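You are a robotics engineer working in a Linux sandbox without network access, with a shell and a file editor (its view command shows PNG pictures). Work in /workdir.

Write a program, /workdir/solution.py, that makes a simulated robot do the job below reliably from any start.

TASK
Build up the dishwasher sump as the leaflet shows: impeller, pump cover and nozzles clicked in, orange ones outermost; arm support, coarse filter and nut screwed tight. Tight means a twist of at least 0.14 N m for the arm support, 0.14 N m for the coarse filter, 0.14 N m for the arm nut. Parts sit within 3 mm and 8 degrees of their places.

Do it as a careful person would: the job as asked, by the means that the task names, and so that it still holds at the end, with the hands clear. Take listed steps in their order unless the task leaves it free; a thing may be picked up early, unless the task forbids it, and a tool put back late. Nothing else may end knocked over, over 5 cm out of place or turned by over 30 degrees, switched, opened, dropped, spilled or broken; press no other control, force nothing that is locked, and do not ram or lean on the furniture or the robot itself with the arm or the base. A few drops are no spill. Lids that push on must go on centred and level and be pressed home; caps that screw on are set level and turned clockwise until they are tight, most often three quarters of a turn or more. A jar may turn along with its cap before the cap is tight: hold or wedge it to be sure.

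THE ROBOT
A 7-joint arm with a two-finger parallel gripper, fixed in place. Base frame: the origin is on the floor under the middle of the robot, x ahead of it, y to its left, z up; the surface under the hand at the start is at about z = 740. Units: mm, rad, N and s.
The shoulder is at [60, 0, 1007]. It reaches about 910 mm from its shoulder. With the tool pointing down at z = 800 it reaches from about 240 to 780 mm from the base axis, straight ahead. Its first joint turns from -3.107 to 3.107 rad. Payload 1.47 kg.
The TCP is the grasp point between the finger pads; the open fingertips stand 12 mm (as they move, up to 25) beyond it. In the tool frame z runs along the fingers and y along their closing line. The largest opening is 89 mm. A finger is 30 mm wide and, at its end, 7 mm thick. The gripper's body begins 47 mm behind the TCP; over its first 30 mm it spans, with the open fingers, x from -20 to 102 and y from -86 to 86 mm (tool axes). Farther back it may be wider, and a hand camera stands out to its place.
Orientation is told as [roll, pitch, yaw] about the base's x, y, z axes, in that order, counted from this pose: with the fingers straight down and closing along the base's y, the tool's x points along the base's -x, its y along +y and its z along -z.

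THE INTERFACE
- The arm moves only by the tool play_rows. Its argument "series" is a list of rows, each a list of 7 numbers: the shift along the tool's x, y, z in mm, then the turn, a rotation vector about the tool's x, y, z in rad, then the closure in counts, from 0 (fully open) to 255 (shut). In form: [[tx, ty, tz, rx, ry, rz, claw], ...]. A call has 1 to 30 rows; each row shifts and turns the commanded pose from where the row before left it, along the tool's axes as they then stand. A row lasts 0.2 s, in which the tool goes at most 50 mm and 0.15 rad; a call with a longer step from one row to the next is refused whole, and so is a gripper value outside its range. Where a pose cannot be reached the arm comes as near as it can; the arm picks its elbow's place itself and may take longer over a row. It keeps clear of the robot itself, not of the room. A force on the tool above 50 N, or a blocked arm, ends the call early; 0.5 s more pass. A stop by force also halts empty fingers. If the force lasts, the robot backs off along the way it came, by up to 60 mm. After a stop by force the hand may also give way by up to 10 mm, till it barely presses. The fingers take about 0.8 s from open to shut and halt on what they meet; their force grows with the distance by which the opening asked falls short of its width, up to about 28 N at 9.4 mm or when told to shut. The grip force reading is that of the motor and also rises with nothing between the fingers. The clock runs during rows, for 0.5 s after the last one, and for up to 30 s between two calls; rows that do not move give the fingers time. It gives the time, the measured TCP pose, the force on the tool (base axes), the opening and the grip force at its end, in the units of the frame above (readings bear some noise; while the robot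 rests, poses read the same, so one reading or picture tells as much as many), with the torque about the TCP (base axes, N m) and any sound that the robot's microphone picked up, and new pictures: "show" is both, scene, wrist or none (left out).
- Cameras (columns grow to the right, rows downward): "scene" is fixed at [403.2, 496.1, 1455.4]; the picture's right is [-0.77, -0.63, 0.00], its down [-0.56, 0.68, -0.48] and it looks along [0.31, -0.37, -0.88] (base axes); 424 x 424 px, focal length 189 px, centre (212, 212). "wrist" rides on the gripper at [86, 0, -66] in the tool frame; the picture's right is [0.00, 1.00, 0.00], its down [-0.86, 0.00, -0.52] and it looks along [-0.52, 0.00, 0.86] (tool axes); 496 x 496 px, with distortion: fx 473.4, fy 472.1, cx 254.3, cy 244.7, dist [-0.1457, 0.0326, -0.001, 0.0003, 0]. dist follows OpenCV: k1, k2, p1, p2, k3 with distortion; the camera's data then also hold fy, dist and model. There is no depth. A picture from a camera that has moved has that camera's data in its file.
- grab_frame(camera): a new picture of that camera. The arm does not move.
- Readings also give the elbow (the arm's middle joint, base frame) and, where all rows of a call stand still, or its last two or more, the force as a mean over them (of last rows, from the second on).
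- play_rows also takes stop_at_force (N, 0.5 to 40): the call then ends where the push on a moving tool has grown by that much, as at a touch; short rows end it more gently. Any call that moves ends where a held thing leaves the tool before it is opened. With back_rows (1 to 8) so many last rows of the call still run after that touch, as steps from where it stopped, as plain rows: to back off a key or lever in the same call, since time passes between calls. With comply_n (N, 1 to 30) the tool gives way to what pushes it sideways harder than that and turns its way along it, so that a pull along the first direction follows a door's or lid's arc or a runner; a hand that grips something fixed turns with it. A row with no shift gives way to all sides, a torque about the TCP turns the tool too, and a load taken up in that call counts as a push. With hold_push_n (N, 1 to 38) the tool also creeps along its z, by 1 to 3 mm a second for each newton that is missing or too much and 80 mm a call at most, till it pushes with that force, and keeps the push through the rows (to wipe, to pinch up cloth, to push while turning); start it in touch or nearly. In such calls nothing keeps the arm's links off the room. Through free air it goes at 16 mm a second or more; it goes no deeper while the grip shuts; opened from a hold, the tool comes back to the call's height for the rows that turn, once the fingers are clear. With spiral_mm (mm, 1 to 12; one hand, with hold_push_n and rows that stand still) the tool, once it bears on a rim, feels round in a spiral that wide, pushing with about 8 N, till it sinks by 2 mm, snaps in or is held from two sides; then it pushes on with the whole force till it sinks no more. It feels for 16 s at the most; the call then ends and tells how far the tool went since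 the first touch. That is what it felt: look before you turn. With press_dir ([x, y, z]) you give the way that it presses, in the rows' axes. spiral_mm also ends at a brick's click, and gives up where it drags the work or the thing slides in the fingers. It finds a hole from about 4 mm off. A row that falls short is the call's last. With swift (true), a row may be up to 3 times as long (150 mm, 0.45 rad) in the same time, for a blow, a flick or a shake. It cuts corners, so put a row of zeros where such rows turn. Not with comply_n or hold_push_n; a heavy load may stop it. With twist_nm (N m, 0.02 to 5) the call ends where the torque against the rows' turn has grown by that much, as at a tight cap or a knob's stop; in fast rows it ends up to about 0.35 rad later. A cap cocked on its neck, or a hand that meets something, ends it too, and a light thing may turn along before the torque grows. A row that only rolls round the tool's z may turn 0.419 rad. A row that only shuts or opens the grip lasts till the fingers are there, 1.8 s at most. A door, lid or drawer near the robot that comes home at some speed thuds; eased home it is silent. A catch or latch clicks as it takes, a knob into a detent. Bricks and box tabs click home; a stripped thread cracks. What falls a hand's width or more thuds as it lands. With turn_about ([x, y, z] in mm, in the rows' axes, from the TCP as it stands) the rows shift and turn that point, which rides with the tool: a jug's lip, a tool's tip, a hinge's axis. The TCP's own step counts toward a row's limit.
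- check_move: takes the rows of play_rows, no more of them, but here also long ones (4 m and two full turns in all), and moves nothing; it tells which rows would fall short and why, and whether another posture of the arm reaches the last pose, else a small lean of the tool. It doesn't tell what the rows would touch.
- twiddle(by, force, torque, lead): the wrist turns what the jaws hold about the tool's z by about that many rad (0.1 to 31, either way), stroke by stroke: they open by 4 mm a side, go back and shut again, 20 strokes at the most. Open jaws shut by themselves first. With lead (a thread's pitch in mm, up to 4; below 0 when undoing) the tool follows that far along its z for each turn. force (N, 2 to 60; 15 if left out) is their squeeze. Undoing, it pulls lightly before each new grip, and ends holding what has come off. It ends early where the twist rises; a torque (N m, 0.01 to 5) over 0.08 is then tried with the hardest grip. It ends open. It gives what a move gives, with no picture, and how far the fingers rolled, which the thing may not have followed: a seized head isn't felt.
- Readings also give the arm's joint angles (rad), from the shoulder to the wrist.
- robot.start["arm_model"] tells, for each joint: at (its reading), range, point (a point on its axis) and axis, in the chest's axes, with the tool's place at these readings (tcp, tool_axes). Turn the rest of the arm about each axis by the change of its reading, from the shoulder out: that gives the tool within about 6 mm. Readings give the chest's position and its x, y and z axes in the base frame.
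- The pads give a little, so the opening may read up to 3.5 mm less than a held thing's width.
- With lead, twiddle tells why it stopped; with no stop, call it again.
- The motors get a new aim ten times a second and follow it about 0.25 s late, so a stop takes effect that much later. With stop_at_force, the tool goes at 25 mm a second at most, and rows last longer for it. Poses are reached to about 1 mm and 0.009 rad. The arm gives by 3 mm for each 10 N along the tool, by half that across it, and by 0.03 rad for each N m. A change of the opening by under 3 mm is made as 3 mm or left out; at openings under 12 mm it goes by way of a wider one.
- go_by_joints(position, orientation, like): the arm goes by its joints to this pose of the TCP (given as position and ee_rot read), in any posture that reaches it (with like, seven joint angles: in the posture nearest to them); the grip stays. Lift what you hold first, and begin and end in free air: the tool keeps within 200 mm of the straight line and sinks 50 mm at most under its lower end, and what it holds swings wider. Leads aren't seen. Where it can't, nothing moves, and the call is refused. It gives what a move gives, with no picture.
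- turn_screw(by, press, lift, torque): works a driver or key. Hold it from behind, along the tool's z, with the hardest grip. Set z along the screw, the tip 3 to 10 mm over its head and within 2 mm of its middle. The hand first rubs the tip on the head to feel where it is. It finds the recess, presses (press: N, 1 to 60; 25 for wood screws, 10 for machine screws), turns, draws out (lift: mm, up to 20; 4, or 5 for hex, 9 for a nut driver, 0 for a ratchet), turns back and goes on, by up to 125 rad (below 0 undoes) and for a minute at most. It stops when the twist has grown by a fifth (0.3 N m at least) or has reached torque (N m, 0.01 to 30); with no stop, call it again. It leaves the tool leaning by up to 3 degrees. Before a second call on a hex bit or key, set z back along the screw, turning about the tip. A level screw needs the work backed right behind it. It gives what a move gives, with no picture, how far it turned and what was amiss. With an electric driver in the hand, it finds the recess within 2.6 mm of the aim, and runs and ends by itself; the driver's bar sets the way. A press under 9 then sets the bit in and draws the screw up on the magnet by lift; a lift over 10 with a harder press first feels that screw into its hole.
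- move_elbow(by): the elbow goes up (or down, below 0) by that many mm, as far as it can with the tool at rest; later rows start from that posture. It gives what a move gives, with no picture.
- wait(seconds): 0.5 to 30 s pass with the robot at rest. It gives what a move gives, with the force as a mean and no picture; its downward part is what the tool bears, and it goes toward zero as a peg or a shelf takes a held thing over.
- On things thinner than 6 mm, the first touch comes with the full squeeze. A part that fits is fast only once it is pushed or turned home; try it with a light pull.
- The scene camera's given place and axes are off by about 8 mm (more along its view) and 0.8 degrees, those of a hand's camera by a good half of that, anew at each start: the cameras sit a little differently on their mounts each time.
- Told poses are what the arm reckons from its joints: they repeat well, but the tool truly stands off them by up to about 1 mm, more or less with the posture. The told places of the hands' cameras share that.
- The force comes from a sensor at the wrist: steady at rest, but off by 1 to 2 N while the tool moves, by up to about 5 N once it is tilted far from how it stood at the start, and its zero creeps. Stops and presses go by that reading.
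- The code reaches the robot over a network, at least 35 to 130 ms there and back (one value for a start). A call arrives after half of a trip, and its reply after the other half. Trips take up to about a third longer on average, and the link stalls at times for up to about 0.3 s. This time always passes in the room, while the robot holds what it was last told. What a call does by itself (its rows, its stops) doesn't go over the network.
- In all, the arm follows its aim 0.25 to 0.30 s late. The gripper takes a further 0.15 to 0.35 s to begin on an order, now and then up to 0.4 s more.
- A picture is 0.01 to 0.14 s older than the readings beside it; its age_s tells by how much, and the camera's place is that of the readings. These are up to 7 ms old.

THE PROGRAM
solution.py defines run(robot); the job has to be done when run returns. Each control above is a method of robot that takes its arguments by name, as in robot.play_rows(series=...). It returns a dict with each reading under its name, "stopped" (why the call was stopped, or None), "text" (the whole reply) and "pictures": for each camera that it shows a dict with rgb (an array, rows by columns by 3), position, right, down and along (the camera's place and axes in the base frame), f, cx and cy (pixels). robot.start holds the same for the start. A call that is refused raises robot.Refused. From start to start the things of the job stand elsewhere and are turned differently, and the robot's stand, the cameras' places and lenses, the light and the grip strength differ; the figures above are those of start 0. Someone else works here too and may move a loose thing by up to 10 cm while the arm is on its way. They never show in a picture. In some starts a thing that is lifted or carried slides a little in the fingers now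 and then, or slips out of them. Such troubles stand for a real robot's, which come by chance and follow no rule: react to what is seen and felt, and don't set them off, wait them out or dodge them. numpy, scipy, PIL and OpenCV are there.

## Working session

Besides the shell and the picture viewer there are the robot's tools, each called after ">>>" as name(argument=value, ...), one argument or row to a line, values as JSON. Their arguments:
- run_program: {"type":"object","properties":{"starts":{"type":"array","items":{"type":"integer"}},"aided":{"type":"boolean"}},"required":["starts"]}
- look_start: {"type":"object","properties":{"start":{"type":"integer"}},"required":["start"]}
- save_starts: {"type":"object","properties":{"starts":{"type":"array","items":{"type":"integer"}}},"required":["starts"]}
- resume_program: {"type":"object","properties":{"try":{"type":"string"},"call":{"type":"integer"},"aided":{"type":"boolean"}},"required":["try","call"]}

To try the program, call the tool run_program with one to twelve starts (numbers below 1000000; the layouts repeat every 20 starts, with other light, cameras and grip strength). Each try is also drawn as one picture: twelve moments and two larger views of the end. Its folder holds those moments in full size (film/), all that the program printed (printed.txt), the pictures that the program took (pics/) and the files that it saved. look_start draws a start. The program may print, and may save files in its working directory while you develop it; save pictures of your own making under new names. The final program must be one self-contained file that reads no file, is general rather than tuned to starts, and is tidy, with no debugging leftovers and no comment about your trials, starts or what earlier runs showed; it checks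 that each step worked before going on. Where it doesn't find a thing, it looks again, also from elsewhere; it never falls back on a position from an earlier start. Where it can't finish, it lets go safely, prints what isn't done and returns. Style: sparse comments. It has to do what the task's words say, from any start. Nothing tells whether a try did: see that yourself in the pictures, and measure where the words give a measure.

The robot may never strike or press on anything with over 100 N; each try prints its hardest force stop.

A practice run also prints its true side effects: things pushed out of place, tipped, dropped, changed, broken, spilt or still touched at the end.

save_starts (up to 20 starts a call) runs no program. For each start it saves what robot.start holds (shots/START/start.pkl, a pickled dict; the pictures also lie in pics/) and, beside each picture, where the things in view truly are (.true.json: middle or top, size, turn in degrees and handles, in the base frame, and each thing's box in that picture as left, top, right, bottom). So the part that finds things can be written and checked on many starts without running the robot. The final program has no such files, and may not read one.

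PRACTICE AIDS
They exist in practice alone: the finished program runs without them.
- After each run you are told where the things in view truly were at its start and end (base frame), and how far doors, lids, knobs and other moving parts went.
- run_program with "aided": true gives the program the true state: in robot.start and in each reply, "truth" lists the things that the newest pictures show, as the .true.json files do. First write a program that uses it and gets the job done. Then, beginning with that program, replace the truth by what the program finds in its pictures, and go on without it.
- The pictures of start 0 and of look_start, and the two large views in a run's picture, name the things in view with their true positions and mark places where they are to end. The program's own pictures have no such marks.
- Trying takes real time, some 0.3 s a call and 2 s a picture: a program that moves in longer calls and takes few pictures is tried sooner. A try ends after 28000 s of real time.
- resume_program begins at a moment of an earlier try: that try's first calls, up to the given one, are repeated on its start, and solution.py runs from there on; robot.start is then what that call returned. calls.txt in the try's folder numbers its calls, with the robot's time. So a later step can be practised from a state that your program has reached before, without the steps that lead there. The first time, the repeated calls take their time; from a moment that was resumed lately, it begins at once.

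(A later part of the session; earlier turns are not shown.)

```bash
cd /workdir; awk '/=== STEP 4/{f=1} f' runs/015_start41/log.txt | grep -v "'series': 1}" | grep -v ' way ' | cut -c1-260 | awk '/=== STEP 8/{exit} 1'
```

```text
[96 248] === STEP 4 arm support after call 96 cpu 26
[96 248] route arm support [ 520.43 -230.9   765.1 ] Hold(width=30, low=22, high=62, across=None) -105.00000000000001 0.8071389070434999 [ 546.69 -228.16  785.16]
[98 257]    . play_ {'series': 17, 'show': 'wrist'} p [521.3, -229.7, 859.7] F [-0.03  0.42 -0.5 ] T [-0.12, 0.03, 0.0] w 44.3   
[98 257] measure #26 arm support share 0.39 moved [-0.06 -1.66  0.  ] tool [ 1.6  -0.42  0.16] rot [-0.01 -0.    0.15] ERR [ 0.37 -3.56  0.1 ] tilt 110.8/111.0 yaw -107.2/73.0
[100 262]    . play_ {'series': 8, 'stop_at_force': 9} p [519.4, -238.3, 785.9] F [-0.16  0.2  -0.21] T [-0.04, -0.04, 0.01] w 44.3   
[102 264]    . play_ {'series': 1, 'show': 'wrist'} p [519.4, -238.2, 785.9] F [-0.31  0.28 -0.21] T [-0.03, -0.05, 0.01] w 30.0   
[102 264] closed #27 arm support share 0.39 moved [0.82 0.69 0.  ] tool [-0.9  -0.58 -0.09] rot [0. 0. 0.] ERR [ 0.84 -2.07  0.1 ] tilt 110.8/111.0 yaw -107.2/71.0
[103 266]    . play_ {'series': 3} p [519.7, -238.6, 825.2] F [-0.3  0.3 -1.4] T [-0.05, -0.02, 0.0] w 30.0   
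[104 270]    . play_ {'series': 17, 'show': 'wrist'} p [501.2, -239.3, 820.4] F [-0.11  0.28 -0.64] T [-0.01, -0.01, -0.01] w 30.0   
[104 270] still #28 arm support share 0.38 moved [-1.86 -0.63 -0.2 ] tool [-1.96  0.2   0.  ] rot [0. 0. 0.] ERR [ 0.85 -1.2  -0.61] tilt 110.9/111.0 yaw 13.1/-168.0
[104 270] slid #29 arm support share 0.42 moved [-2.86 -0.89 -1.11] tool [-3.09  0.23  0.8 ] rot [ 0.    0.39 -0.  ] ERR [-0.16 -1.46 -1.52] tilt 111.3/111.0 yaw 13.1/-168.0
[106 273]    . play_ {'series': 8, 'stop_at_force': 3} p [503.9, -238.9, 785.7] F [0.1 0.1 0.1] T [-0.04, -0.01, -0.01] w 30.0 STOP stopped in row 7: the force on the tool changed by as much a {'stopped in row 7': "the force on the tool changed by as much as w
[106 273] put down [ 1.34 -1.   -0.4 ]
[108 275]    . play_ {'series': 5} p [495.9, -240.4, 859.3] F [-0.1  0.2 -0.7] T [-0.02, -0.01, 0.0] w 40.7   
[108 275] route arm support [ 495.22 -240.03  765.1 ] Hold(width=30, low=22, high=62, across=None) 80.0 1.0780962744695015 [ 495.22 -240.03  739.59]
[110 285]    . play_ {'series': 27, 'show': 'wrist'} p [461.8, -247.6, 831.4] F [-0.25 -0.23  0.72] T [-0.02, 0.02, -0.03] w 44.7   
[110 285] measure #30 arm support share 0.52 moved [2.48 0.69 0.  ] tool [-2.2   0.12  1.33] rot [-0.86  0.   -1.43] ERR [ 1.7  -1.34  0.1 ] tilt 110.8/111.0 yaw 14.7/-179.0
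[112 288]    . play_ {'series': 7, 'stop_at_force': 9} p [492.2, -239.9, 784.9] F [-0.46  0.01  0.92] T [-0.02, -0.02, -0.04] w 44.7   
[114 291]    . play_ {'series': 1, 'show': 'wrist'} p [492.2, -240.1, 785.0] F [-0.84  0.34  3.41] T [-0.01, -0.02, -0.04] w 29.6   
[114 291] closed #31 arm support share 0.39 moved [ 1.95 -0.57  0.  ] tool [-1.49 -1.04  0.9 ] rot [0. 0. 0.] ERR [ 3.46 -1.28  0.1 ] tilt 110.8/111.0 yaw 14.7/-179.0
[115 292]    . play_ {'series': 3} p [491.6, -240.0, 824.3] F [-0.1  0.1  0.1] T [-0.04, 0.05, -0.04] w 29.6   
[116 299]    . play_ {'series': 30, 'show': 'wrist'} p [475.5, -246.7, 828.4] F [-0.05 -0.11  2.34] T [-0.17, 0.45, -0.08] w 29.6   
[116 299] still #32 arm support share 0.57 moved [ 0.31 -0.69  0.31] tool [ 0.32  0.76 -0.  ] rot [0. 0. 0.] ERR [ 1.12 -1.34 -0.35] tilt 0.2/0.0 yaw 20.1/-155.0
[116 299] slid #33 arm support share 0.38 moved [ 1.43  0.01 -1.21] tool [-0.95  0.49  1.54] rot [ 0.   -0.62 -0.  ] ERR [ 2.23 -0.63 -1.86] tilt 0.6/0.0 yaw 20.1/-155.0
[118 302]    . play_ {'series': 8, 'stop_at_force': 3} p [475.6, -245.9, 793.4] F [0.  0.1 3.3] T [-0.19, 0.4, -0.09] w 29.6 STOP stopped in row 7: the force on the tool changed by as much a {'stopped in row 7': "the force on the tool changed by as much as was
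[118 302] put down [ 0.08  0.47 -0.41]
[120 304]    . play_ {'series': 4} p [425.4, -264.5, 803.5] F [ 0.1 -0.1  3.4] T [-0.16, 0.46, -0.05] w 40.7   
[120 304] route arm support [ 495.22 -240.03  796.09] Hold(width=30, low=22, high=62, across=None) 0.0 1.0351909420331795 None
[122 310]    . play_ {'series': 17, 'show': 'wrist'} p [495.3, -240.4, 891.9] F [-0.25  0.34 -0.22] T [-0.07, -0.03, -0.01] w 44.7   
[122 310] measure #34 arm support share 0.56 moved [-0.5   0.61  0.  ] tool [-0.71 -0.34 -0.  ] rot [0. 0. 0.] ERR [ 0.72 -1.42  0.09] tilt 0.0/0.0 yaw 20.0/-155.0
[124 314]    . play_ {'series': 9, 'stop_at_force': 9} p [494.6, -239.7, 814.3] F [-0.18  0.35 -0.25] T [-0.07, -0.03, -0.01] w 44.7   
[126 317]    . play_ {'series': 1, 'show': 'wrist'} p [494.7, -239.8, 814.6] F [-0.02  0.43  0.16] T [-0.07, -0.01, -0.01] w 30.0   
[126 317] closed #35 arm support share 0.47 moved [-0.52 -0.44  0.  ] tool [-0.28  0.61  0.  ] rot [0. 0. 0.] ERR [ 0.04 -1.2   0.09] tilt 0.0/0.0 yaw 20.0/-155.0
[127 318]    . play_ {'series': 3} p [494.7, -239.9, 854.9] F [ 0.   0.3 -1.4] T [-0.05, 0.02, -0.01] w 30.0   
[128 324]    . play_ {'series': 26, 'show': 'wrist'} p [513.6, -36.8, 892.9] F [-0.06  0.26 -1.24] T [-0.03, -0.05, -0.01] w 29.6   
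[128 324] still #36 arm support share 0.45 moved [ 0.53 -1.51 -0.  ] tool [-1.57 -0.29 -0.  ] rot [0. 0. 0.] ERR [ 0.23 -1.41 -0.61] tilt 0.1/0.0 yaw 164.9/-10.0
[128 324] slid #37 arm support share 0.55 moved [ 0.46 -1.41 -2.53] tool [-1.46 -0.3   2.53] rot [ 0.  -0.2  0. ] ERR [ 0.17 -1.31 -3.14] tilt 0.2/0.0 yaw 164.9/-10.0
[128 324] base #38 sump share 0.90 moved [ 0.29 -0.14  0.  ] tool [-0.27  0.18  0.  ] rot [ 0.    0.   -0.01] ERR [ 0.47 -1.37  0.09] tilt 0.0/0.0 yaw -92.7/-93.0
[129 325]    . play_ {'series': 2} p [513.9, -35.8, 873.8] F [-0.2  0.2 -0.9] T [-0.03, -0.04, 0.0] w 29.6   
[130 327]    . play_ {'series': 7, 'stop_at_force': 4} p [513.6, -36.3, 863.4] F [0.  0.4 0.3] T [-0.08, 0.01, -0.01] w 29.6 STOP stopped in row 5: the force on the tool changed by as much a {'stopped in row 5': "the force on the tool changed by as much as was
[130 327] first contact [-0.18 -0.62  6.8 ]
[131 344]    . play_ {'series': 5, 'hold_push_n': 9, 'spiral_mm': 4} p [510.8, -37.7, 862.1] F [-1.29  0.16  6.81] T [-0.01, 0.01, -0.04] w 29.6  {'the tool went since the first touch': [-2.8, -1.5, -1.0]} 
[131 344] spiral [-3.33 -2.19  5.5 ] .091, 0.134, 2.258, -0.019, 0.794, -2.11]
elbow: [137.9, -10.1, 1294.0]
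joints allow a turn about the tool's z of: [5.236, -0.873]
the tool went since the first touch: [-2.8, -1.5, -1.0]
chest position: [-0.4, 0.1, 1006.9]
chest axes: [[1.0, 0.0, 0.0004], [0.0, 1.0, -0.0001], [-0.0004, 0.0001, 1.0]]
[132 347]    . play_ {'series': 10, 'hold_push_n': 6, 'twist_nm': 0.25} p [511.4, -37.7, 861.6] F [-8.7  4.2  5.5] T [0.07, 0.05, 0.0] w 29.6   
[132 347] screw -1.117 [-4.43 -1.73  5.01]
[133 349]    . play_ {'series': 10, 'hold_push_n': 6, 'twist_nm': 0.25} p [511.8, -38.3, 861.2] F [-9.3  5.   4. ] T [0.12, 0.02, 0.03] w 29.6   
[133 349] screw -0.129 [-4.86 -0.54  4.62]
[134 352]    . play_ {'series': 10, 'hold_push_n': 6, 'twist_nm': 0.25} p [511.7, -39.0, 860.7] F [-8.1  7.5  5.3] T [0.03, 0.03, 0.03] w 29.6   
[134 352] screw 0.853 [-3.74  0.48  4.12]
[135 355]    . play_ {'series': 10, 'hold_push_n': 6, 'twist_nm': 0.25} p [511.0, -39.3, 860.3] F [-6.1  6.5  4.2] T [0.12, 0.12, -0.01] w 29.6   
[135 355] screw 1.852 [-2.53 -0.35  3.7 ]
[136 357]    . play_ {'series': 9, 'hold_push_n': 6, 'twist_nm': 0.25} p [510.5, -38.9, 859.9] F [-7.  5.  6.] T [0.06, 0.13, 0.03] w 29.6   
[136 357] screw 2.751 [-2.2  -1.31  3.3 ]
[138 363]    . play_ {'series': 16} p [514.5, -40.1, 857.9] F [-0.44  0.17 -0.51] T [-0.02, -0.06, -0.01] w 40.7   
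[140 367]    . play_ {'series': 10, 'hold_push_n': 6, 'twist_nm': 0.25} p [509.7, -39.5, 857.5] F [-8.  -1.5  6.4] T [-0.1, 0.26, 0.02] w 30.0   
[140 367] screw -0.721 [-2.82 -1.99  2.9 ]
[141 370]    . play_ {'series': 10, 'hold_push_n': 6, 'twist_nm': 0.25} p [509.5, -37.6, 856.8] F [-11.7  -1.6   7.7] T [0.02, 0.05, 0.01] w 30.0   
[141 370] screw 0.274 [-3.87 -2.24  2.21]
[142 372]    . play_ {'series': 10, 'hold_push_n': 6, 'twist_nm': 0.25} p [510.9, -36.7, 856.3] F [-12.2  -1.7   6.2] T [0.1, 0.03, 0.0] w 30.0   
[142 372] screw 1.267 [-4.62 -1.47  1.71]
[143 375]    . play_ {'series': 10, 'hold_push_n': 6, 'twist_nm': 0.25} p [512.9, -36.8, 855.7] F [-10.1   0.5   4.4] T [0.05, 0.33, 0.01] w 30.0   
[143 375] screw 2.265 [-4.82 -0.24  1.16]
[144 376]    . play_ {'series': 5, 'hold_push_n': 6, 'twist_nm': 0.25} p [513.3, -37.8, 855.6] F [-10.8   1.6   6.5] T [0.27, 0.21, 0.03] w 30.0   
[144 376] screw 2.751 [-4.4   0.28  1.06]
[146 382]    . play_ {'series': 16} p [514.0, -39.2, 854.9] F [-0.44  0.35 -0.44] T [-0.09, -0.06, 0.0] w 40.7   
[148 386]    . play_ {'series': 10, 'hold_push_n': 6, 'twist_nm': 0.25} p [510.3, -39.0, 854.5] F [-4.   1.   4.8] T [0.17, 0.21, 0.02] w 29.6   
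[148 386] screw -0.726 [-2.89  0.63  0.56]
[149 388]    . play_ {'series': 10, 'hold_push_n': 6, 'twist_nm': 0.25} p [510.0, -38.0, 853.9] F [-3.2  0.4  6.1] T [0.0, 0.04, 0.03] w 29.6   
[149 388] screw 0.269 [-1.64 -0.51 -0.04]
[150 391]    . play_ {'series': 10, 'hold_push_n': 6, 'twist_nm': 0.25} p [510.9, -37.1, 853.5] F [-4.2 -3.1  5.8] T [-0.02, 0.01, 0.18] w 29.6   
[150 391] screw 1.265 [-1.81 -2.16 -0.43]
[151 392]    . play_ {'series': 10, 'hold_push_n': 6, 'twist_nm': 0.25} p [511.3, -35.8, 853.2] F [-0.1  2.1 -0.2] T [-0.12, -0.1, -0.19] w 29.6 STOP stopped in row 4: the torque grew by the amount asked; the c {'stopped in row 4': 'the torque grew by the amou
[151 392] screw 1.517 [-2.04 -1.55 -0.72]
[153 395]    . play_ {'series': 6} p [511.3, -37.6, 931.5] F [-0.5  0.5 -0.5] T [-0.08, -0.06, 0.0] w 38.9   
[154 396]    . play_ {'series': 1, 'show': 'wrist'} p [511.4, -37.8, 931.3] F [-0.36  0.31 -0.58] T [-0.05, -0.06, 0.0] w 38.9   
[154 396] seated #39 arm support share 0.16 moved [ 0.    0.   -8.21] tool [-0.06  0.02  8.21] rot [0. 0. 0.] ERR [ 3.4   0.71 -9.12] tilt 0.0/0.0 yaw 165.0/-7.0
[154 396] === STEP 5 filter screen after call 154 cpu 33
[154 396] route filter screen [522.73 351.08 748.09] Hold(width=52, low=4.5, high=17, across=1.5707963267948966) 0.0 1.5243395103861803 None
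[156 404]    . play_ {'series': 28, 'show': 'wrist'} p [520.1, 349.9, 812.5] F [-0.02  0.65 -0.77] T [-0.09, -0.04, 0.0] w 66.8   
[156 404] measure #40 filter screen share 0.74 moved [ 0.16 -0.16  0.  ] tool [-0.14  0.18 -0.  ] rot [-0.   -0.    0.04] ERR [ 0.88 -1.08  0.09] tilt 0.0/0.0 yaw -98.4/-98.0
[158 408]    . play_ {'series': 6, 'stop_at_force': 9} p [520.1, 350.2, 767.4] F [-0.34  0.42 -0.2 ] T [-0.05, -0.04, 0.0] w 66.8   
[160 410]    . play_ {'series': 1, 'show': 'wrist'} p [520.5, 350.2, 768.0] F [-0.4   0.51  0.33] T [-0.04, -0.09, 0.02] w 52.1   
[160 410] closed #41 filter screen share 0.63 moved [-0.19  0.18  0.  ] tool [ 0.15 -0.21  0.  ] rot [0. 0. 0.] ERR [ 0.47 -1.65 -0.91] tilt 0.1/0.0 yaw -98.4/-98.0
[161 412]    . play_ {'series': 3} p [517.3, 349.2, 809.3] F [-0.3  0.6 -1.9] T [-0.09, -0.05, 0.0] w 52.1   
[162 415]    . play_ {'series': 15, 'show': 'wrist'} p [517.3, 24.7, 948.0] F [-0.6   0.03 -1.92] T [-0.07, -0.08, -0.01] w 52.1   
[162 415] still #42 filter screen share 0.62 moved [-0.05  0.8   0.  ] tool [ 0.79 -0.08  0.  ] rot [ 0.    0.   -0.26] ERR [ 0.22 -0.54  0.09] tilt 0.2/0.0 yaw -92.1/-92.0
[162 415] slid #43 filter screen share 0.64 moved [-0.04  0.58 -0.28] tool [ 0.58 -0.05  0.28] rot [ 0.   -0.04 -0.26] ERR [ 0.24 -0.75 -0.2 ] tilt 0.2/0.0 yaw -92.1/-92.0
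[162 415] base #44 sump share 0.72 moved [-2.17 -1.55  0.  ] tool [-1.62 -2.12  0.  ] rot [-0.    0.    1.43] ERR [ 0.3  -0.91  0.09] tilt 0.0/0.0 yaw -94.1/-94.0
[163 417]    . play_ {'series': 2} p [515.1, 22.6, 929.1] F [ 0.   0.4 -1.8] T [-0.05, -0.02, 0.02] w 52.1   
[164 422]    . play_ {'series': 27, 'stop_at_force': 4} p [515.6, 23.6, 838.1] F [-0.7  0.3  0.3] T [-0.01, -0.03, -0.02] w 52.1 STOP stopped in row 26: the force on the tool changed by as much  {'stopped in row 26': "the force on the tool changed by as much a
[164 422] first contact [ 0.33 -0.69  4.1 ]
[165 431]    . play_ {'series': 5, 'hold_push_n': 9, 'spiral_mm': 4} p [515.1, 25.7, 833.0] F [-1.05  1.19  5.96] T [-0.19, 0.35, -0.16] w 52.1 STOP stopped in row 5: it sank and bears again, or is held from t {'the tool went since the first touch': [-0.5, 1.9
[165 431] spiral [-0.51  0.88 -1.03] he tool's z of: [4.538, -1.745]
the tool went since the first touch: [-0.5, 1.9, -4.7]
chest position: [-0.0, -0.0, 1006.9]
chest axes: [[1.0, 0.0, 0.0], [0.0, 1.0, 0.0], [0.0, 0.0, 1.0]]
stopped in row 5: it sank and bears again, or is held from two sides; the commanded pose is now the measured one
[167 433]    . play_ {'series': 3} p [517.6, 26.4, 878.1] F [-0.4  0.6 -0.3] T [-0.11, -0.05, 0.01] w 60.5   
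[168 434]    . play_ {'series': 1, 'show': 'wrist'} p [517.8, 26.4, 877.8] F [-0.26  0.61 -0.11] T [-0.09, -0.05, 0.0] w 60.5   
[168 434] seated #45 filter screen share 0.69 moved [0.   0.   0.58] tool [-0.01 -0.   -0.58] rot [0.   0.   0.15] ERR [ 0.3  -0.91  0.67] tilt 0.0/0.0 yaw -94.3/-94.0
[168 434] === STEP 6 fine filter after call 168 cpu 35
[168 434] route fine filter [ 647.52 -332.49  782.59] Hold(width=80, low=77.5, high=86, across=None) 0.0 1.4473672966964655 None
[170 440]    . play_ {'series': 20, 'show': 'wrist'} p [648.2, -333.4, 878.2] F [-0.14  0.23 -0.22] T [-0.1, -0.04, -0.01] w 88.4   
[170 440] measure #46 fine filter share 0.55 moved [0.49 0.96 0.  ] tool [-0.06 -1.07  0.  ] rot [0. 0. 0.] ERR [ 0.01 -1.53 -0.41] tilt 0.0/0.0 yaw 0.0/-164.0
[172 444]    . play_ {'series': 6, 'stop_at_force': 9} p [648.9, -331.3, 832.9] F [-0.35  0.04 -0.44] T [-0.02, -0.04, 0.0] w 88.4   
[174 446]    . play_ {'series': 1, 'show': 'wrist'} p [648.9, -331.3, 833.2] F [-0.31  0.17 -0.28] T [-0.02, -0.05, 0.0] w 80.4   
[174 446] closed #47 fine filter share 0.47 moved [-0.3  -0.28  0.  ] tool [-0.12  0.39 -0.  ] rot [0. 0. 0.] ERR [ 0.03 -1.24 -0.41] tilt 0.0/0.0 yaw -0.0/-164.0
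[175 448]    . play_ {'series': 3} p [649.2, -331.9, 873.4] F [-0.1  0.3 -1. ] T [-0.05, -0.01, 0.0] w 80.4   
[176 452]    . play_ {'series': 17, 'show': 'wrist'} p [520.9, 95.4, 939.1] F [-0.43  0.56 -0.83] T [-0.07, -0.04, -0.01] w 80.4   
[176 452] still #48 fine filter share 0.46 moved [-0.69 -0.56 -0.01] tool [-0.78  0.42 -0.  ] rot [0. 0. 0.] ERR [-0.1  -1.11 -0.52] tilt 0.4/0.0 yaw 40.8/-123.0
[176 452] slid #49 fine filter share 0.39 moved [-1.83 -0.36 -1.21] tool [-1.88  0.02  1.19] rot [-0.   -0.36  0.  ] ERR [-1.25 -0.91 -1.73] tilt 0.1/0.0 yaw 40.8/-123.0
[176 452] base #50 sump share 0.72 moved [-0.7  -0.04  0.  ] tool [-0.69 -0.08 -0.01] rot [ 0.   -0.   -0.13] ERR [-0.4  -0.96  0.09] tilt 0.0/0.0 yaw -94.0/-94.0
[177 453]    . play_ {'series': 2} p [520.7, 96.0, 920.3] F [-0.3  0.3 -0.8] T [-0.07, -0.05, 0.0] w 80.4   
[178 458]    . play_ {'series': 24, 'stop_at_force': 4} p [521.9, 96.7, 837.4] F [-0.24  0.25  1.7 ] T [-0.03, -0.02, -0.04] w 80.4   
[178 458] first contact [ 1.75  0.18 -0.21]
[180 461]    . play_ {'series': 4} p [521.7, 96.8, 882.3] F [-0.4  0.3 -0.4] T [-0.05, -0.06, -0.01] w 88.4   
[181 462]    . play_ {'series': 1, 'show': 'wrist'} p [521.8, 96.8, 882.1] F [-0.37  0.3  -0.35] T [-0.05, -0.07, -0.01] w 88.4   
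[181 462] seated #51 fine filter share 0.39 moved [ 0.    0.   -3.42] tool [-0.05 -0.    3.42] rot [0. 0. 0.] ERR [-0.51 -1.13 -3.43] tilt 0.0/0.0 yaw 41.0/-123.0
[181 462] === STEP 7 coarse filter after call 181 cpu 35
[181 462] route coarse filter [ 428.18 -407.85  773.48] Hold(width=48, low=5, high=80, across=None) 70.0 1.2765163886652737 [ 395.22 -360.03  739.59]
[183 471]    . play_ {'series': 20, 'show': 'wrist'} p [438.9, -415.3, 859.5] F [ 0.39  0.1  -0.92] T [-0.03, 0.04, 0.0] w 62.4   
[183 471] measure #52 coarse filter share 0.63 moved [0.33 1.57 0.  ] tool [ 0.13 -1.6   0.1 ] rot [ 1.8   0.04 -0.3 ] ERR [-0.49 -1.28 -0.52] tilt 78.0/78.0 yaw 52.5/-130.0
[185 476]    . play_ {'series': 8, 'stop_at_force': 9} p [430.7, -407.4, 787.1] F [-0.16  0.21 -0.45] T [-0.02, 0.01, 0.0] w 62.4   
[187 479]    . play_ {'series': 1, 'show': 'wrist'} p [430.7, -407.6, 787.2] F [ 0.    0.28 -0.41] T [-0.03, 0.0, 0.0] w 46.8   
[187 479] closed #53 coarse filter share 0.42 moved [ 0.07 -0.07  0.  ] tool [ 0.08  0.06 -0.02] rot [0. 0. 0.] ERR [-0.35 -0.88  0.53] tilt 78.0/78.0 yaw 52.5/-130.0
[188 480]    . play_ {'series': 3} p [433.1, -407.3, 827.1] F [ 0.3  0.3 -1.3] T [-0.03, 0.06, 0.0] w 46.8   
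[189 484]    . play_ {'series': 15, 'show': 'wrist'} p [391.9, -372.6, 829.8] F [ 0.73 -0.47  1.29] T [-0.17, 0.15, 0.09] w 46.8   
[189 484] still #54 coarse filter share 0.57 moved [ 0.09 -0.71 -1.71] tool [-1.82  0.37 -0.  ] rot [-1.07 -0.    0.38] ERR [ 0.43 -0.53 -2.02] tilt 0.4/1.0 yaw 78.8/-102.0
[189 484] slid #55 coarse filter share 0.65 moved [ 0.06 -0.74 -1.73] tool [-1.85  0.35 -0.03] rot [-1.53  0.45  0.54] ERR [ 0.4  -0.55 -2.04] tilt 0.8/1.0 yaw 78.4/-102.0
[191 487]    . play_ {'series': 8, 'stop_at_force': 3} p [392.0, -370.9, 796.1] F [ 0.9 -0.4  2.1] T [-0.18, 0.17, 0.11] w 46.8 STOP stopped in row 7: the force on the tool changed by as much a {'stopped in row 7': "the force on the tool changed by as much as 
[191 487] put down [ 2.37  0.39 -0.83]
[193 490]    . play_ {'series': 5} p [364.2, -433.2, 820.8] F [ 0.8 -0.7  1.6] T [-0.14, 0.14, 0.1] w 58.0   
[193 490] route coarse filter [ 395.22 -360.03  790.09] Hold(width=11, low=87.5, high=101, across=1.5707963267948966) 0.0 1.1479097506166673 None
[195 498]    . play_ {'series': 29, 'show': 'wrist'} p [394.9, -359.5, 897.5] F [-0.17  0.2  -0.37] T [-0.05, -0.04, 0.0] w 26.0   
[195 498] measure #56 coarse filter share 0.62 moved [ 2.62 -0.45  0.  ] tool [ 0.   -2.66 -0.01] rot [ 0.   -0.    1.03] ERR [-0.16 -1.48 -0.91] tilt 0.0/0.0 yaw 79.0/-101.0
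[197 501]    . play_ {'series': 6, 'stop_at_force': 9} p [398.1, -359.9, 852.1] F [-0.28  0.13 -0.2 ] T [-0.03, -0.04, -0.01] w 26.0   
[199 503]    . play_ {'series': 1, 'show': 'wrist'} p [398.1, -360.0, 852.2] F [-0.27  0.06 -0.22] T [-0.03, -0.06, -0.01] w 11.1   
[199 503] closed #57 coarse filter share 0.65 moved [0.36 0.23 0.  ] tool [-0.3  -0.31 -0.  ] rot [0. 0. 0.] ERR [ 0.34 -1.27 -0.91] tilt 0.0/0.0 yaw 79.0/-101.0
[200 504]    . play_ {'series': 3} p [397.7, -359.2, 892.5] F [-0.2  0.4 -0.6] T [-0.06, -0.02, -0.01] w 11.1   
[201 511]    . play_ {'series': 30} p [532.9, 17.0, 1038.5] F [-0.2  0.1 -0.9] T [-0.01, -0.03, -0.01] w 10.7   
[202 514]    . play_ {'series': 10, 'show': 'wrist'} p [518.8, 96.3, 968.6] F [-0.05  0.25 -1.23] T [-0.03, -0.04, -0.01] w 10.7   
[202 514] still #58 coarse filter share 0.66 moved [ 0.42 -1.13 -0.  ] tool [-1.1  -0.51 -0.  ] rot [ 0.    0.   -0.02] ERR [-0.13 -1.28 -0.51] tilt 0.2/0.0 yaw -44.9/135.0
[202 514] slid #59 coarse filter share 0.77 moved [ 0.55 -1.23 -0.61] tool [-1.25 -0.49  0.61] rot [-0.    0.11 -0.12] ERR [-0.   -1.37 -1.12] tilt 0.3/0.0 yaw -44.8/135.0
[202 514] base #60 sump share 0.77 moved [0.82 0.03 0.  ] tool [-0.56  0.6   0.  ] rot [ 0.    0.   -0.04] ERR [ 0.42 -0.93  0.09] tilt 0.0/0.0 yaw -94.0/-94.0
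[203 515]    . play_ {'series': 2} p [519.4, 97.1, 950.1] F [-0.1  0.2 -0.6] T [-0.03, -0.03, -0.01] w 10.7   
[204 520]    . play_ {'series': 25, 'stop_at_force': 4} p [520.3, 96.8, 864.1] F [-0.3  0.2 -0.1] T [-0.01, -0.02, -0.03] w 10.7 STOP stopped in row 23: the force on the tool changed by as much  {'stopped in row 23': "the force on the tool changed by as much a
[204 520] first contact [0.1  0.47 3.9 ]
[205 523]    . play_ {'series': 10, 'hold_push_n': 6, 'twist_nm': 0.25} p [520.5, 97.0, 863.5] F [-1.7 -0.7  3.7] T [-0.05, 0.01, 0.02] w 10.7   
[205 523] screw -1.143 [-0.2   0.83  3.3 ]
[206 526]    . play_ {'series': 10, 'hold_push_n': 6, 'twist_nm': 0.25} p [520.5, 96.8, 862.7] F [-1.1  0.6  5.4] T [-0.05, 0.04, 0.02] w 10.7   
[206 526] screw -0.152 [-0.23  1.12  2.5 ]
[207 528]    . play_ {'series': 10, 'hold_push_n': 6, 'twist_nm': 0.25} p [520.4, 96.5, 862.2] F [-1.   1.   5.1] T [-0.07, 0.06, 0.02] w 10.7   
[207 528] screw 0.836 [0.41 1.56 2.  ]
[208 531]    . play_ {'series': 10, 'hold_push_n': 6, 'twist_nm': 0.25} p [520.3, 96.4, 861.6] F [-0.2  0.2  6.4] T [-0.1, 0.09, 0.02] w 10.7   
[208 531] screw 1.827 [1.22 0.78 1.4 ]
[209 533]    . play_ {'series': 9, 'hold_push_n': 6, 'twist_nm': 0.25} p [520.1, 96.5, 861.1] F [1.4 0.7 4.5] T [-0.24, 0.24, 0.02] w 10.7   
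[209 533] screw 2.723 [1.22 0.01 0.91]
[211 539]    . play_ {'series': 16} p [520.6, 95.5, 862.8] F [-6.23 -2.4  10.41] T [-0.11, 0.08, -0.01] w 21.2   
[213 543]    . play_ {'series': 10, 'hold_push_n': 6, 'twist_nm': 0.25} p [520.8, 96.5, 862.2] F [-5.1 -0.3  6.6] T [-0.03, -0.05, 0.03] w 11.1   
[213 543] screw 0.602 [-0.19 -0.34  0.3 ]
[214 545]    . play_ {'series': 10, 'hold_push_n': 6, 'twist_nm': 0.25} p [520.6, 96.3, 861.7] F [-4.4  2.2  4.9] T [-0.08, -0.07, 0.03] w 11.1   
[214 545] screw 1.585 [-0.66  0.76 -0.2 ]
[215 548]    . play_ {'series': 10, 'hold_push_n': 6, 'twist_nm': 0.25} p [519.9, 96.3, 860.8] F [-2.7  4.   6. ] T [-0.29, 0.23, 0.02] w 11.1   
[215 548] screw 2.574 [-0.43  1.6  -1.1 ]
[217 554]    . play_ {'series': 16} p [520.2, 98.0, 862.9] F [-4.9   1.23  9.42] T [-0.1, 0.17, -0.04] w 21.6   
[219 558]    . play_ {'series': 10, 'hold_push_n': 6, 'twist_nm': 0.25} p [521.1, 96.5, 862.3] F [1.1 1.3 5.7] T [-0.14, 0.12, 0.01] w 11.1   
[219 558] screw 0.457 [ 0.81  1.97 -1.39]
[220 560]    . play_ {'series': 10, 'hold_push_n': 6, 'twist_nm': 0.25} p [520.5, 95.9, 861.8] F [1.9 0.4 6.5] T [-0.11, 0.16, 0.02] w 11.1   
[220 560] screw 1.449 [ 2.07  1.23 -1.88]
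[221 563]    . play_ {'series': 10, 'hold_push_n': 6, 'twist_nm': 0.25} p [519.5, 95.9, 861.0] F [ 2.1 -0.3  5.9] T [-0.35, 0.3, 0.02] w 11.1   
[221 563] screw 2.443 [ 1.16 -0.64 -2.68]
[222 564]    . play_ {'series': 3, 'hold_push_n': 6, 'twist_nm': 0.25} p [519.4, 96.2, 860.8] F [ 0.  -2.1  6.6] T [-0.09, 0.16, 0.02] w 10.7   
[222 564] screw 2.74 [ 0.81 -0.72 -2.89]
[224 570]    . play_ {'series': 16} p [520.5, 95.1, 862.7] F [-7.33 -1.99 12.37] T [-0.11, 0.11, -0.01] w 21.6   
[226 574]    . play_ {'series': 10, 'hold_push_n': 6, 'twist_nm': 0.25} p [520.2, 96.8, 862.2] F [-6.1  1.2  5.3] T [-0.07, -0.11, 0.01] w 11.1   
[226 574] screw 0.614 [-0.77 -0.85 -3.29]
[227 576]    . play_ {'series': 10, 'hold_push_n': 6, 'twist_nm': 0.25} p [520.4, 96.9, 861.6] F [-9.   3.   6.8] T [-0.21, 0.08, -0.02] w 11.1   
[227 576] screw 1.602 [-1.76  0.87 -3.89]
[228 579]    . play_ {'series': 10, 'hold_push_n': 6, 'twist_nm': 0.25} p [520.8, 96.6, 861.0] F [-6.1  5.4  5.3] T [-0.08, -0.06, 0.01] w 11.1   
[228 579] screw 2.585 [-0.92  2.57 -4.48]
[230 584]    . play_ {'series': 16} p [520.9, 97.9, 863.0] F [-1.97  3.05  6.17] T [-0.1, 0.04, -0.01] w 21.2   
[232 588]    . play_ {'series': 10, 'hold_push_n': 6, 'twist_nm': 0.25} p [520.9, 96.5, 862.4] F [1.6 2.7 6.6] T [-0.12, 0.16, 0.02] w 11.1   
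[232 588] screw 0.478 [ 1.12  2.76 -4.88]
[233 591]    . play_ {'series': 10, 'hold_push_n': 6, 'twist_nm': 0.25} p [520.3, 96.2, 861.6] F [2.9 0.4 6.3] T [-0.29, 0.0, 0.02] w 11.1   
[233 591] screw 1.468 [ 2.88  1.43 -5.66]
[234 593]    . play_ {'series': 10, 'hold_push_n': 6, 'twist_nm': 0.25} p [519.6, 96.2, 861.1] F [ 2.1 -2.8  6.9] T [-0.46, 0.12, 0.02] w 10.7   
[234 593] screw 2.464 [ 1.53 -1.09 -6.17]
[235 594]    . play_ {'series': 3, 'hold_push_n': 6, 'twist_nm': 0.25} p [519.4, 96.4, 860.9] F [ 1.7 -2.   5.7] T [-0.3, 0.24, 0.01] w 10.7   
[235 594] screw 2.758 [ 0.93 -1.4  -6.37]
[237 600]    . play_ {'series': 16} p [520.9, 94.3, 862.7] F [-5.   -2.73 11.44] T [-0.09, 0.08, 0.01] w 21.6   
[240 604]    . play_ {'series': 4} p [521.0, 95.6, 903.5] F [-0.5  0.3 -0.5] T [-0.06, -0.08, -0.02] w 19.9   
[241 605]    . play_ {'series': 1, 'show': 'wrist'} p [521.1, 95.7, 903.2] F [-0.53  0.3  -0.48] T [-0.06, -0.08, -0.01] w 19.9   
[241 605] seated #61 coarse filter share 0.66 moved [0.   0.   2.33] tool [-0.   -0.02 -2.33] rot [ -0.    -0.55 -78.  ] ERR [ 0.26 -1.1  -1.58] tilt 0.0/0.0 yaw 33.0/33.0
```

```bash
cd /workdir; awk '/=== STEP 8/{f=1} f' runs/015_start41/log.txt | grep -v "'series': 1}" | grep -v ' way ' | grep -v '^chest\|^elbow\|^joints allow' | cut -c1-230
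```

```text
[241 605] === STEP 8 bearing ring after call 241 cpu 40
[241 605] route bearing ring [365.38 438.16 744.59] Hold(width=36, low=2, high=10, across=None) 0.0 1.3517238464119634 None
[243 610]    . play_ {'series': 15, 'show': 'wrist'} p [364.5, 436.9, 810.3] F [-0.51  0.5  -0.61] T [-0.06, -0.11, -0.01] w 50.0   
[243 610] measure #62 bearing ring share 0.75 moved [ 1.06 -0.19  0.  ] tool [0.37 1.02 0.  ] rot [0. 0. 0.] ERR [ 1.44 -1.03 -0.41] tilt 0.0/0.0 yaw 0.0/-88.0
[245 614]    . play_ {'series': 6, 'stop_at_force': 9} p [365.2, 437.5, 764.8] F [-0.37  0.27 -0.16] T [-0.03, -0.07, 0.0] w 50.0   
[247 616]    . play_ {'series': 1, 'show': 'wrist'} p [365.2, 437.5, 764.9] F [-0.44  0.24 -0.01] T [-0.05, -0.08, 0.0] w 35.9   
[247 616] closed #63 bearing ring share 0.60 moved [ 0.15 -0.3   0.  ] tool [-0.18  0.28 -0.  ] rot [0. 0. 0.] ERR [ 0.86 -0.91 -0.41] tilt 0.0/0.0 yaw -0.0/-88.0
[248 617]    . play_ {'series': 3} p [364.2, 436.5, 804.4] F [-0.7  0.5 -0.5] T [-0.08, -0.11, -0.02] w 35.9   
[249 622]    . play_ {'series': 19, 'show': 'wrist'} p [510.0, -39.0, 935.6] F [-0.92  0.04 -0.53] T [-0.07, -0.13, -0.01] w 35.9   
[249 622] still #64 bearing ring share 0.51 moved [ 0.24 -0.36 -0.  ] tool [0.26 0.34 0.  ] rot [0. 0. 0.] ERR [ 0.27 -1.38 -0.71] tilt 0.1/0.0 yaw -63.7/-152.0
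[249 622] slid #65 bearing ring share 0.58 moved [ 0.07 -0.38 -0.18] tool [0.09 0.38 0.18] rot [ 0.    0.85 -0.  ] ERR [ 0.1  -1.4  -0.89] tilt 0.9/0.0 yaw -63.7/-152.0
[249 622] base #66 arm support share 0.44 moved [-0.22  0.14  0.  ] tool [-0.23 -0.13 -0.  ] rot [0. 0. 0.] ERR [-0.3  -0.63 -9.12] tilt 0.0/0.0 yaw 163.8/-7.0
[250 623]    . play_ {'series': 2} p [509.2, -38.6, 916.4] F [-0.7  0.  -0.3] T [-0.01, -0.11, -0.01] w 35.9   
[251 626]    . play_ {'series': 17, 'stop_at_force': 4} p [510.4, -38.6, 871.1] F [-0.9  0.5  0.4] T [-0.07, -0.11, -0.02] w 35.9 STOP stopped in row 14: the force on the tool changed by as much  {'stopped in row 14': "the force o
[251 626] first contact [ 0.97 -0.34 10.11]
[252 633]    . play_ {'series': 5, 'hold_push_n': 9, 'spiral_mm': 4} p [508.9, -38.1, 870.9] F [-1.62  0.71  7.41] T [-0.03, -0.12, -0.02] w 35.9 STOP stopped in row 5: it sank and bears again, or is held from t {'the tool went si
[252 633] spiral [0.22 0.09 9.96] he tool's z of: [2.967, -2.967]
the tool went since the first touch: [-1.5, 0.3, -0.1]
stopped in row 5: it sank and bears again, or is held from two sides; the commanded pose is now the measured one
[253 640]    . play_ {'series': 5, 'hold_push_n': 9, 'spiral_mm': 4} p [508.4, -38.4, 870.9] F [-1.99  0.56  7.15] T [-0.08, -0.1, -0.02] w 35.9 STOP stopped in row 5: it sank and bears again, or is held from t {'the tool went sin
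[253 640] spiral [ 0.15 -0.21 10.  ] he tool's z of: [2.967, -2.967]
the tool went since the first touch: [-1.3, -0.2, 0.0]
stopped in row 5: it sank and bears again, or is held from two sides; the commanded pose is now the measured one
[254 646]    . play_ {'series': 5, 'hold_push_n': 9, 'spiral_mm': 4} p [507.7, -37.9, 871.0] F [-1.96  0.96  7.09] T [-0.05, -0.18, -0.02] w 35.9 STOP stopped in row 5: it sank and bears again, or is held from t {'the tool went si
[254 646] spiral [-0.03  0.19 10.16] the tool's z of: [2.967, -2.967]
the tool went since the first touch: [-1.0, 0.7, 0.0]
stopped in row 5: it sank and bears again, or is held from two sides; the commanded pose is now the measured one
[256 649]    . play_ {'series': 4} p [503.9, -37.5, 915.8] F [-0.8  0.3 -0.1] T [-0.05, -0.13, -0.02] w 44.7   
[257 650]    . play_ {'series': 1, 'show': 'wrist'} p [504.0, -37.5, 915.9] F [-0.76  0.33 -0.15] T [-0.06, -0.11, -0.02] w 44.7   
[257 650] seated #67 bearing ring share 0.65 moved [ 0.    0.   10.92] tool [  0.76  -0.02 -10.9 ] rot [0. 0. 0.] ERR [ 0.7  -0.63  0.6 ] tilt 0.0/0.0 yaw -64.0/-153.0
[257 650] === STEP 9 spray arm after call 257 cpu 41
[257 650] route spray arm [295.55  -2.31 749.59] Hold(width=48, low=2, high=16, across=1.5707963267948966) -20.0 2.0886136316459982 None
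[259 655]    . play_ {'series': 13, 'show': 'wrist'} p [295.4, -28.2, 841.4] F [-0.54 -0.24 -0.05] T [0.03, -0.02, -0.03] w 61.9   
[259 655] measure #68 spray arm share 0.75 moved [1.01 0.15 0.  ] tool [-0.14 -1.01  0.05] rot [0.01 0.   0.02] ERR [ 1.56 -0.16 -0.41] tilt 0.0/0.0 yaw 90.2/-90.0
[261 659]    . play_ {'series': 9, 'stop_at_force': 9} p [295.7, -1.9, 767.5] F [-0.25 -0.11 -0.24] T [0.04, -0.03, -0.02] w 61.9   
[263 662]    . play_ {'series': 1, 'show': 'wrist'} p [295.7, -1.9, 767.6] F [-0.34 -0.04 -0.13] T [0.11, -0.05, -0.04] w 48.1   
[263 662] closed #69 spray arm share 0.68 moved [ 0.49 -0.63  0.  ] tool [ 0.59 -0.49 -0.22] rot [0. 0. 0.] ERR [ 1.19 -0.8  -0.41] tilt 0.0/0.0 yaw 90.2/-90.0
[264 663]    . play_ {'series': 3} p [295.0, -1.5, 807.1] F [-0.7  0.2 -1.6] T [0.03, -0.06, -0.05] w 48.1   
[265 666]    . play_ {'series': 10, 'show': 'wrist'} p [510.6, -38.1, 939.6] F [-0.19 -0.44 -1.63] T [0.07, -0.07, -0.03] w 48.1   
[265 666] still #70 spray arm share 0.60 moved [ 0.33 -0.58 -0.2 ] tool [ 0.59 -0.37 -0.  ] rot [-0.03 -0.   -0.08] ERR [ 0.91 -0.94 -0.61] tilt 0.0/0.0 yaw 86.1/-94.0
[265 666] slid #71 spray arm share 0.65 moved [ 0.39 -0.31 -0.32] tool [ 0.38 -0.41  0.21] rot [-0.05 -0.09 -0.14] ERR [ 0.97 -0.68 -0.73] tilt 0.1/0.0 yaw 86.1/-94.0
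[265 666] base #72 arm support share 0.00 moved [0. 0. 0.] tool [0. 0. 0.] rot [0. 0. 0.] ERR [-0.3  -0.63 -9.12] tilt 0.0/0.0 yaw 163.8/-7.0
[266 667]    . play_ {'series': 2} p [509.4, -37.1, 920.1] F [-0.4  0.  -1.1] T [0.01, -0.05, -0.05] w 48.1   
[267 670]    . play_ {'series': 15, 'stop_at_force': 4} p [510.7, -37.9, 883.8] F [-0.3 -0.4  0.5] T [0.03, -0.05, -0.03] w 48.1 STOP stopped in row 12: the force on the tool changed by as much  {'stopped in row 12': "the force on
[267 670] first contact [ 0.31 -0.11  9.91]
[268 687]    . play_ {'series': 5, 'hold_push_n': 9, 'spiral_mm': 4} p [511.4, -38.0, 883.8] F [ 0.05 -0.74  6.55] T [-0.02, -0.01, -0.05] w 48.1  {'the tool went since the first touch': [0.7, -0.2, -0.1]} 
[268 687] spiral [ 0.75 -0.45  9.92] -0.171, 0.098, -0.054, 2.19, 0.422, 0.958, 1.159]
the tool went since the first touch: [0.7, -0.2, -0.1]
[269 695]    . play_ {'series': 5, 'hold_push_n': 9, 'spiral_mm': 4} p [510.2, -38.0, 883.8] F [-1.13 -0.83  6.55] T [0.02, -0.02, -0.03] w 48.1 STOP stopped in row 5: it sank and bears again, or is held from t {'the tool went sin
[269 695] spiral [-0.15 -0.33  9.91]  the tool's z of: [1.92, -4.189]
the tool went since the first touch: [-1.2, 0.1, 0.0]
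stopped in row 5: it sank and bears again, or is held from two sides; the commanded pose is now the measured one
[270 702]    . play_ {'series': 5, 'hold_push_n': 9, 'spiral_mm': 4} p [511.1, -38.0, 883.7] F [-0.8  -1.07  6.71] T [0.06, -0.05, -0.04] w 48.1 STOP stopped in row 5: it sank and bears again, or is held from t {'the tool went sin
[270 702] spiral [ 0.62 -0.32  9.81]  the tool's z of: [1.92, -4.189]
the tool went since the first touch: [0.9, -0.1, 0.0]
stopped in row 5: it sank and bears again, or is held from two sides; the commanded pose is now the measured one
[272 705]    . play_ {'series': 6} p [509.8, -65.6, 957.3] F [-0.2 -0.1 -0.1] T [0.03, -0.02, -0.03] w 55.6   
[273 706]    . play_ {'series': 1, 'show': 'wrist'} p [510.0, -65.5, 956.9] F [-0.16 -0.11 -0.17] T [0.05, -0.01, -0.03] w 55.6   
[273 706] seated #73 spray arm share 0.45 moved [0.   0.   9.37] tool [-3.19  0.03 -8.81] rot [ 0.33 -0.    0.93] ERR [-0.3  -0.63 -0.95] tilt 0.0/0.0 yaw 85.0/-94.0
[273 706] === STEP 10 blue nozzle after call 273 cpu 42
[273 706] route blue nozzle [361.02 179.61 749.24] Hold(width=17, low=8.5, high=16, across=None) 0.0 1.4156268470255786 None
[275 713]    . play_ {'series': 25, 'show': 'wrist'} p [361.7, 179.9, 817.7] F [-0.19  0.12 -0.82] T [-0.02, -0.09, -0.01] w 31.5   
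[275 713] measure #74 blue nozzle share 0.91 moved [ 0.78 -0.2   0.  ] tool [0.41 0.69 0.  ] rot [0. 0. 0.] ERR [ 0.8  -0.58  0.24] tilt 0.0/0.0 yaw 0.0/179.0
[277 717]    . play_ {'series': 6, 'stop_at_force': 9} p [362.9, 179.0, 772.6] F [-0.65 -0.04 -0.22] T [0.01, -0.11, -0.01] w 31.5   
[279 719]    . play_ {'series': 1, 'show': 'wrist'} p [362.9, 179.0, 772.5] F [-0.75 -0.1  -0.15] T [0.02, -0.12, -0.01] w 16.8   
[279 719] closed #75 blue nozzle share 0.62 moved [ 0.55 -0.29  0.  ] tool [0.18 0.59 0.  ] rot [0. 0. 0.] ERR [ 1.12 -0.66 -0.76] tilt 0.0/1.0 yaw 0.0/179.0
[280 720]    . play_ {'series': 3} p [364.1, 179.0, 812.6] F [-0.5 -0.1 -0.2] T [0.01, -0.08, -0.02] w 16.8   
```

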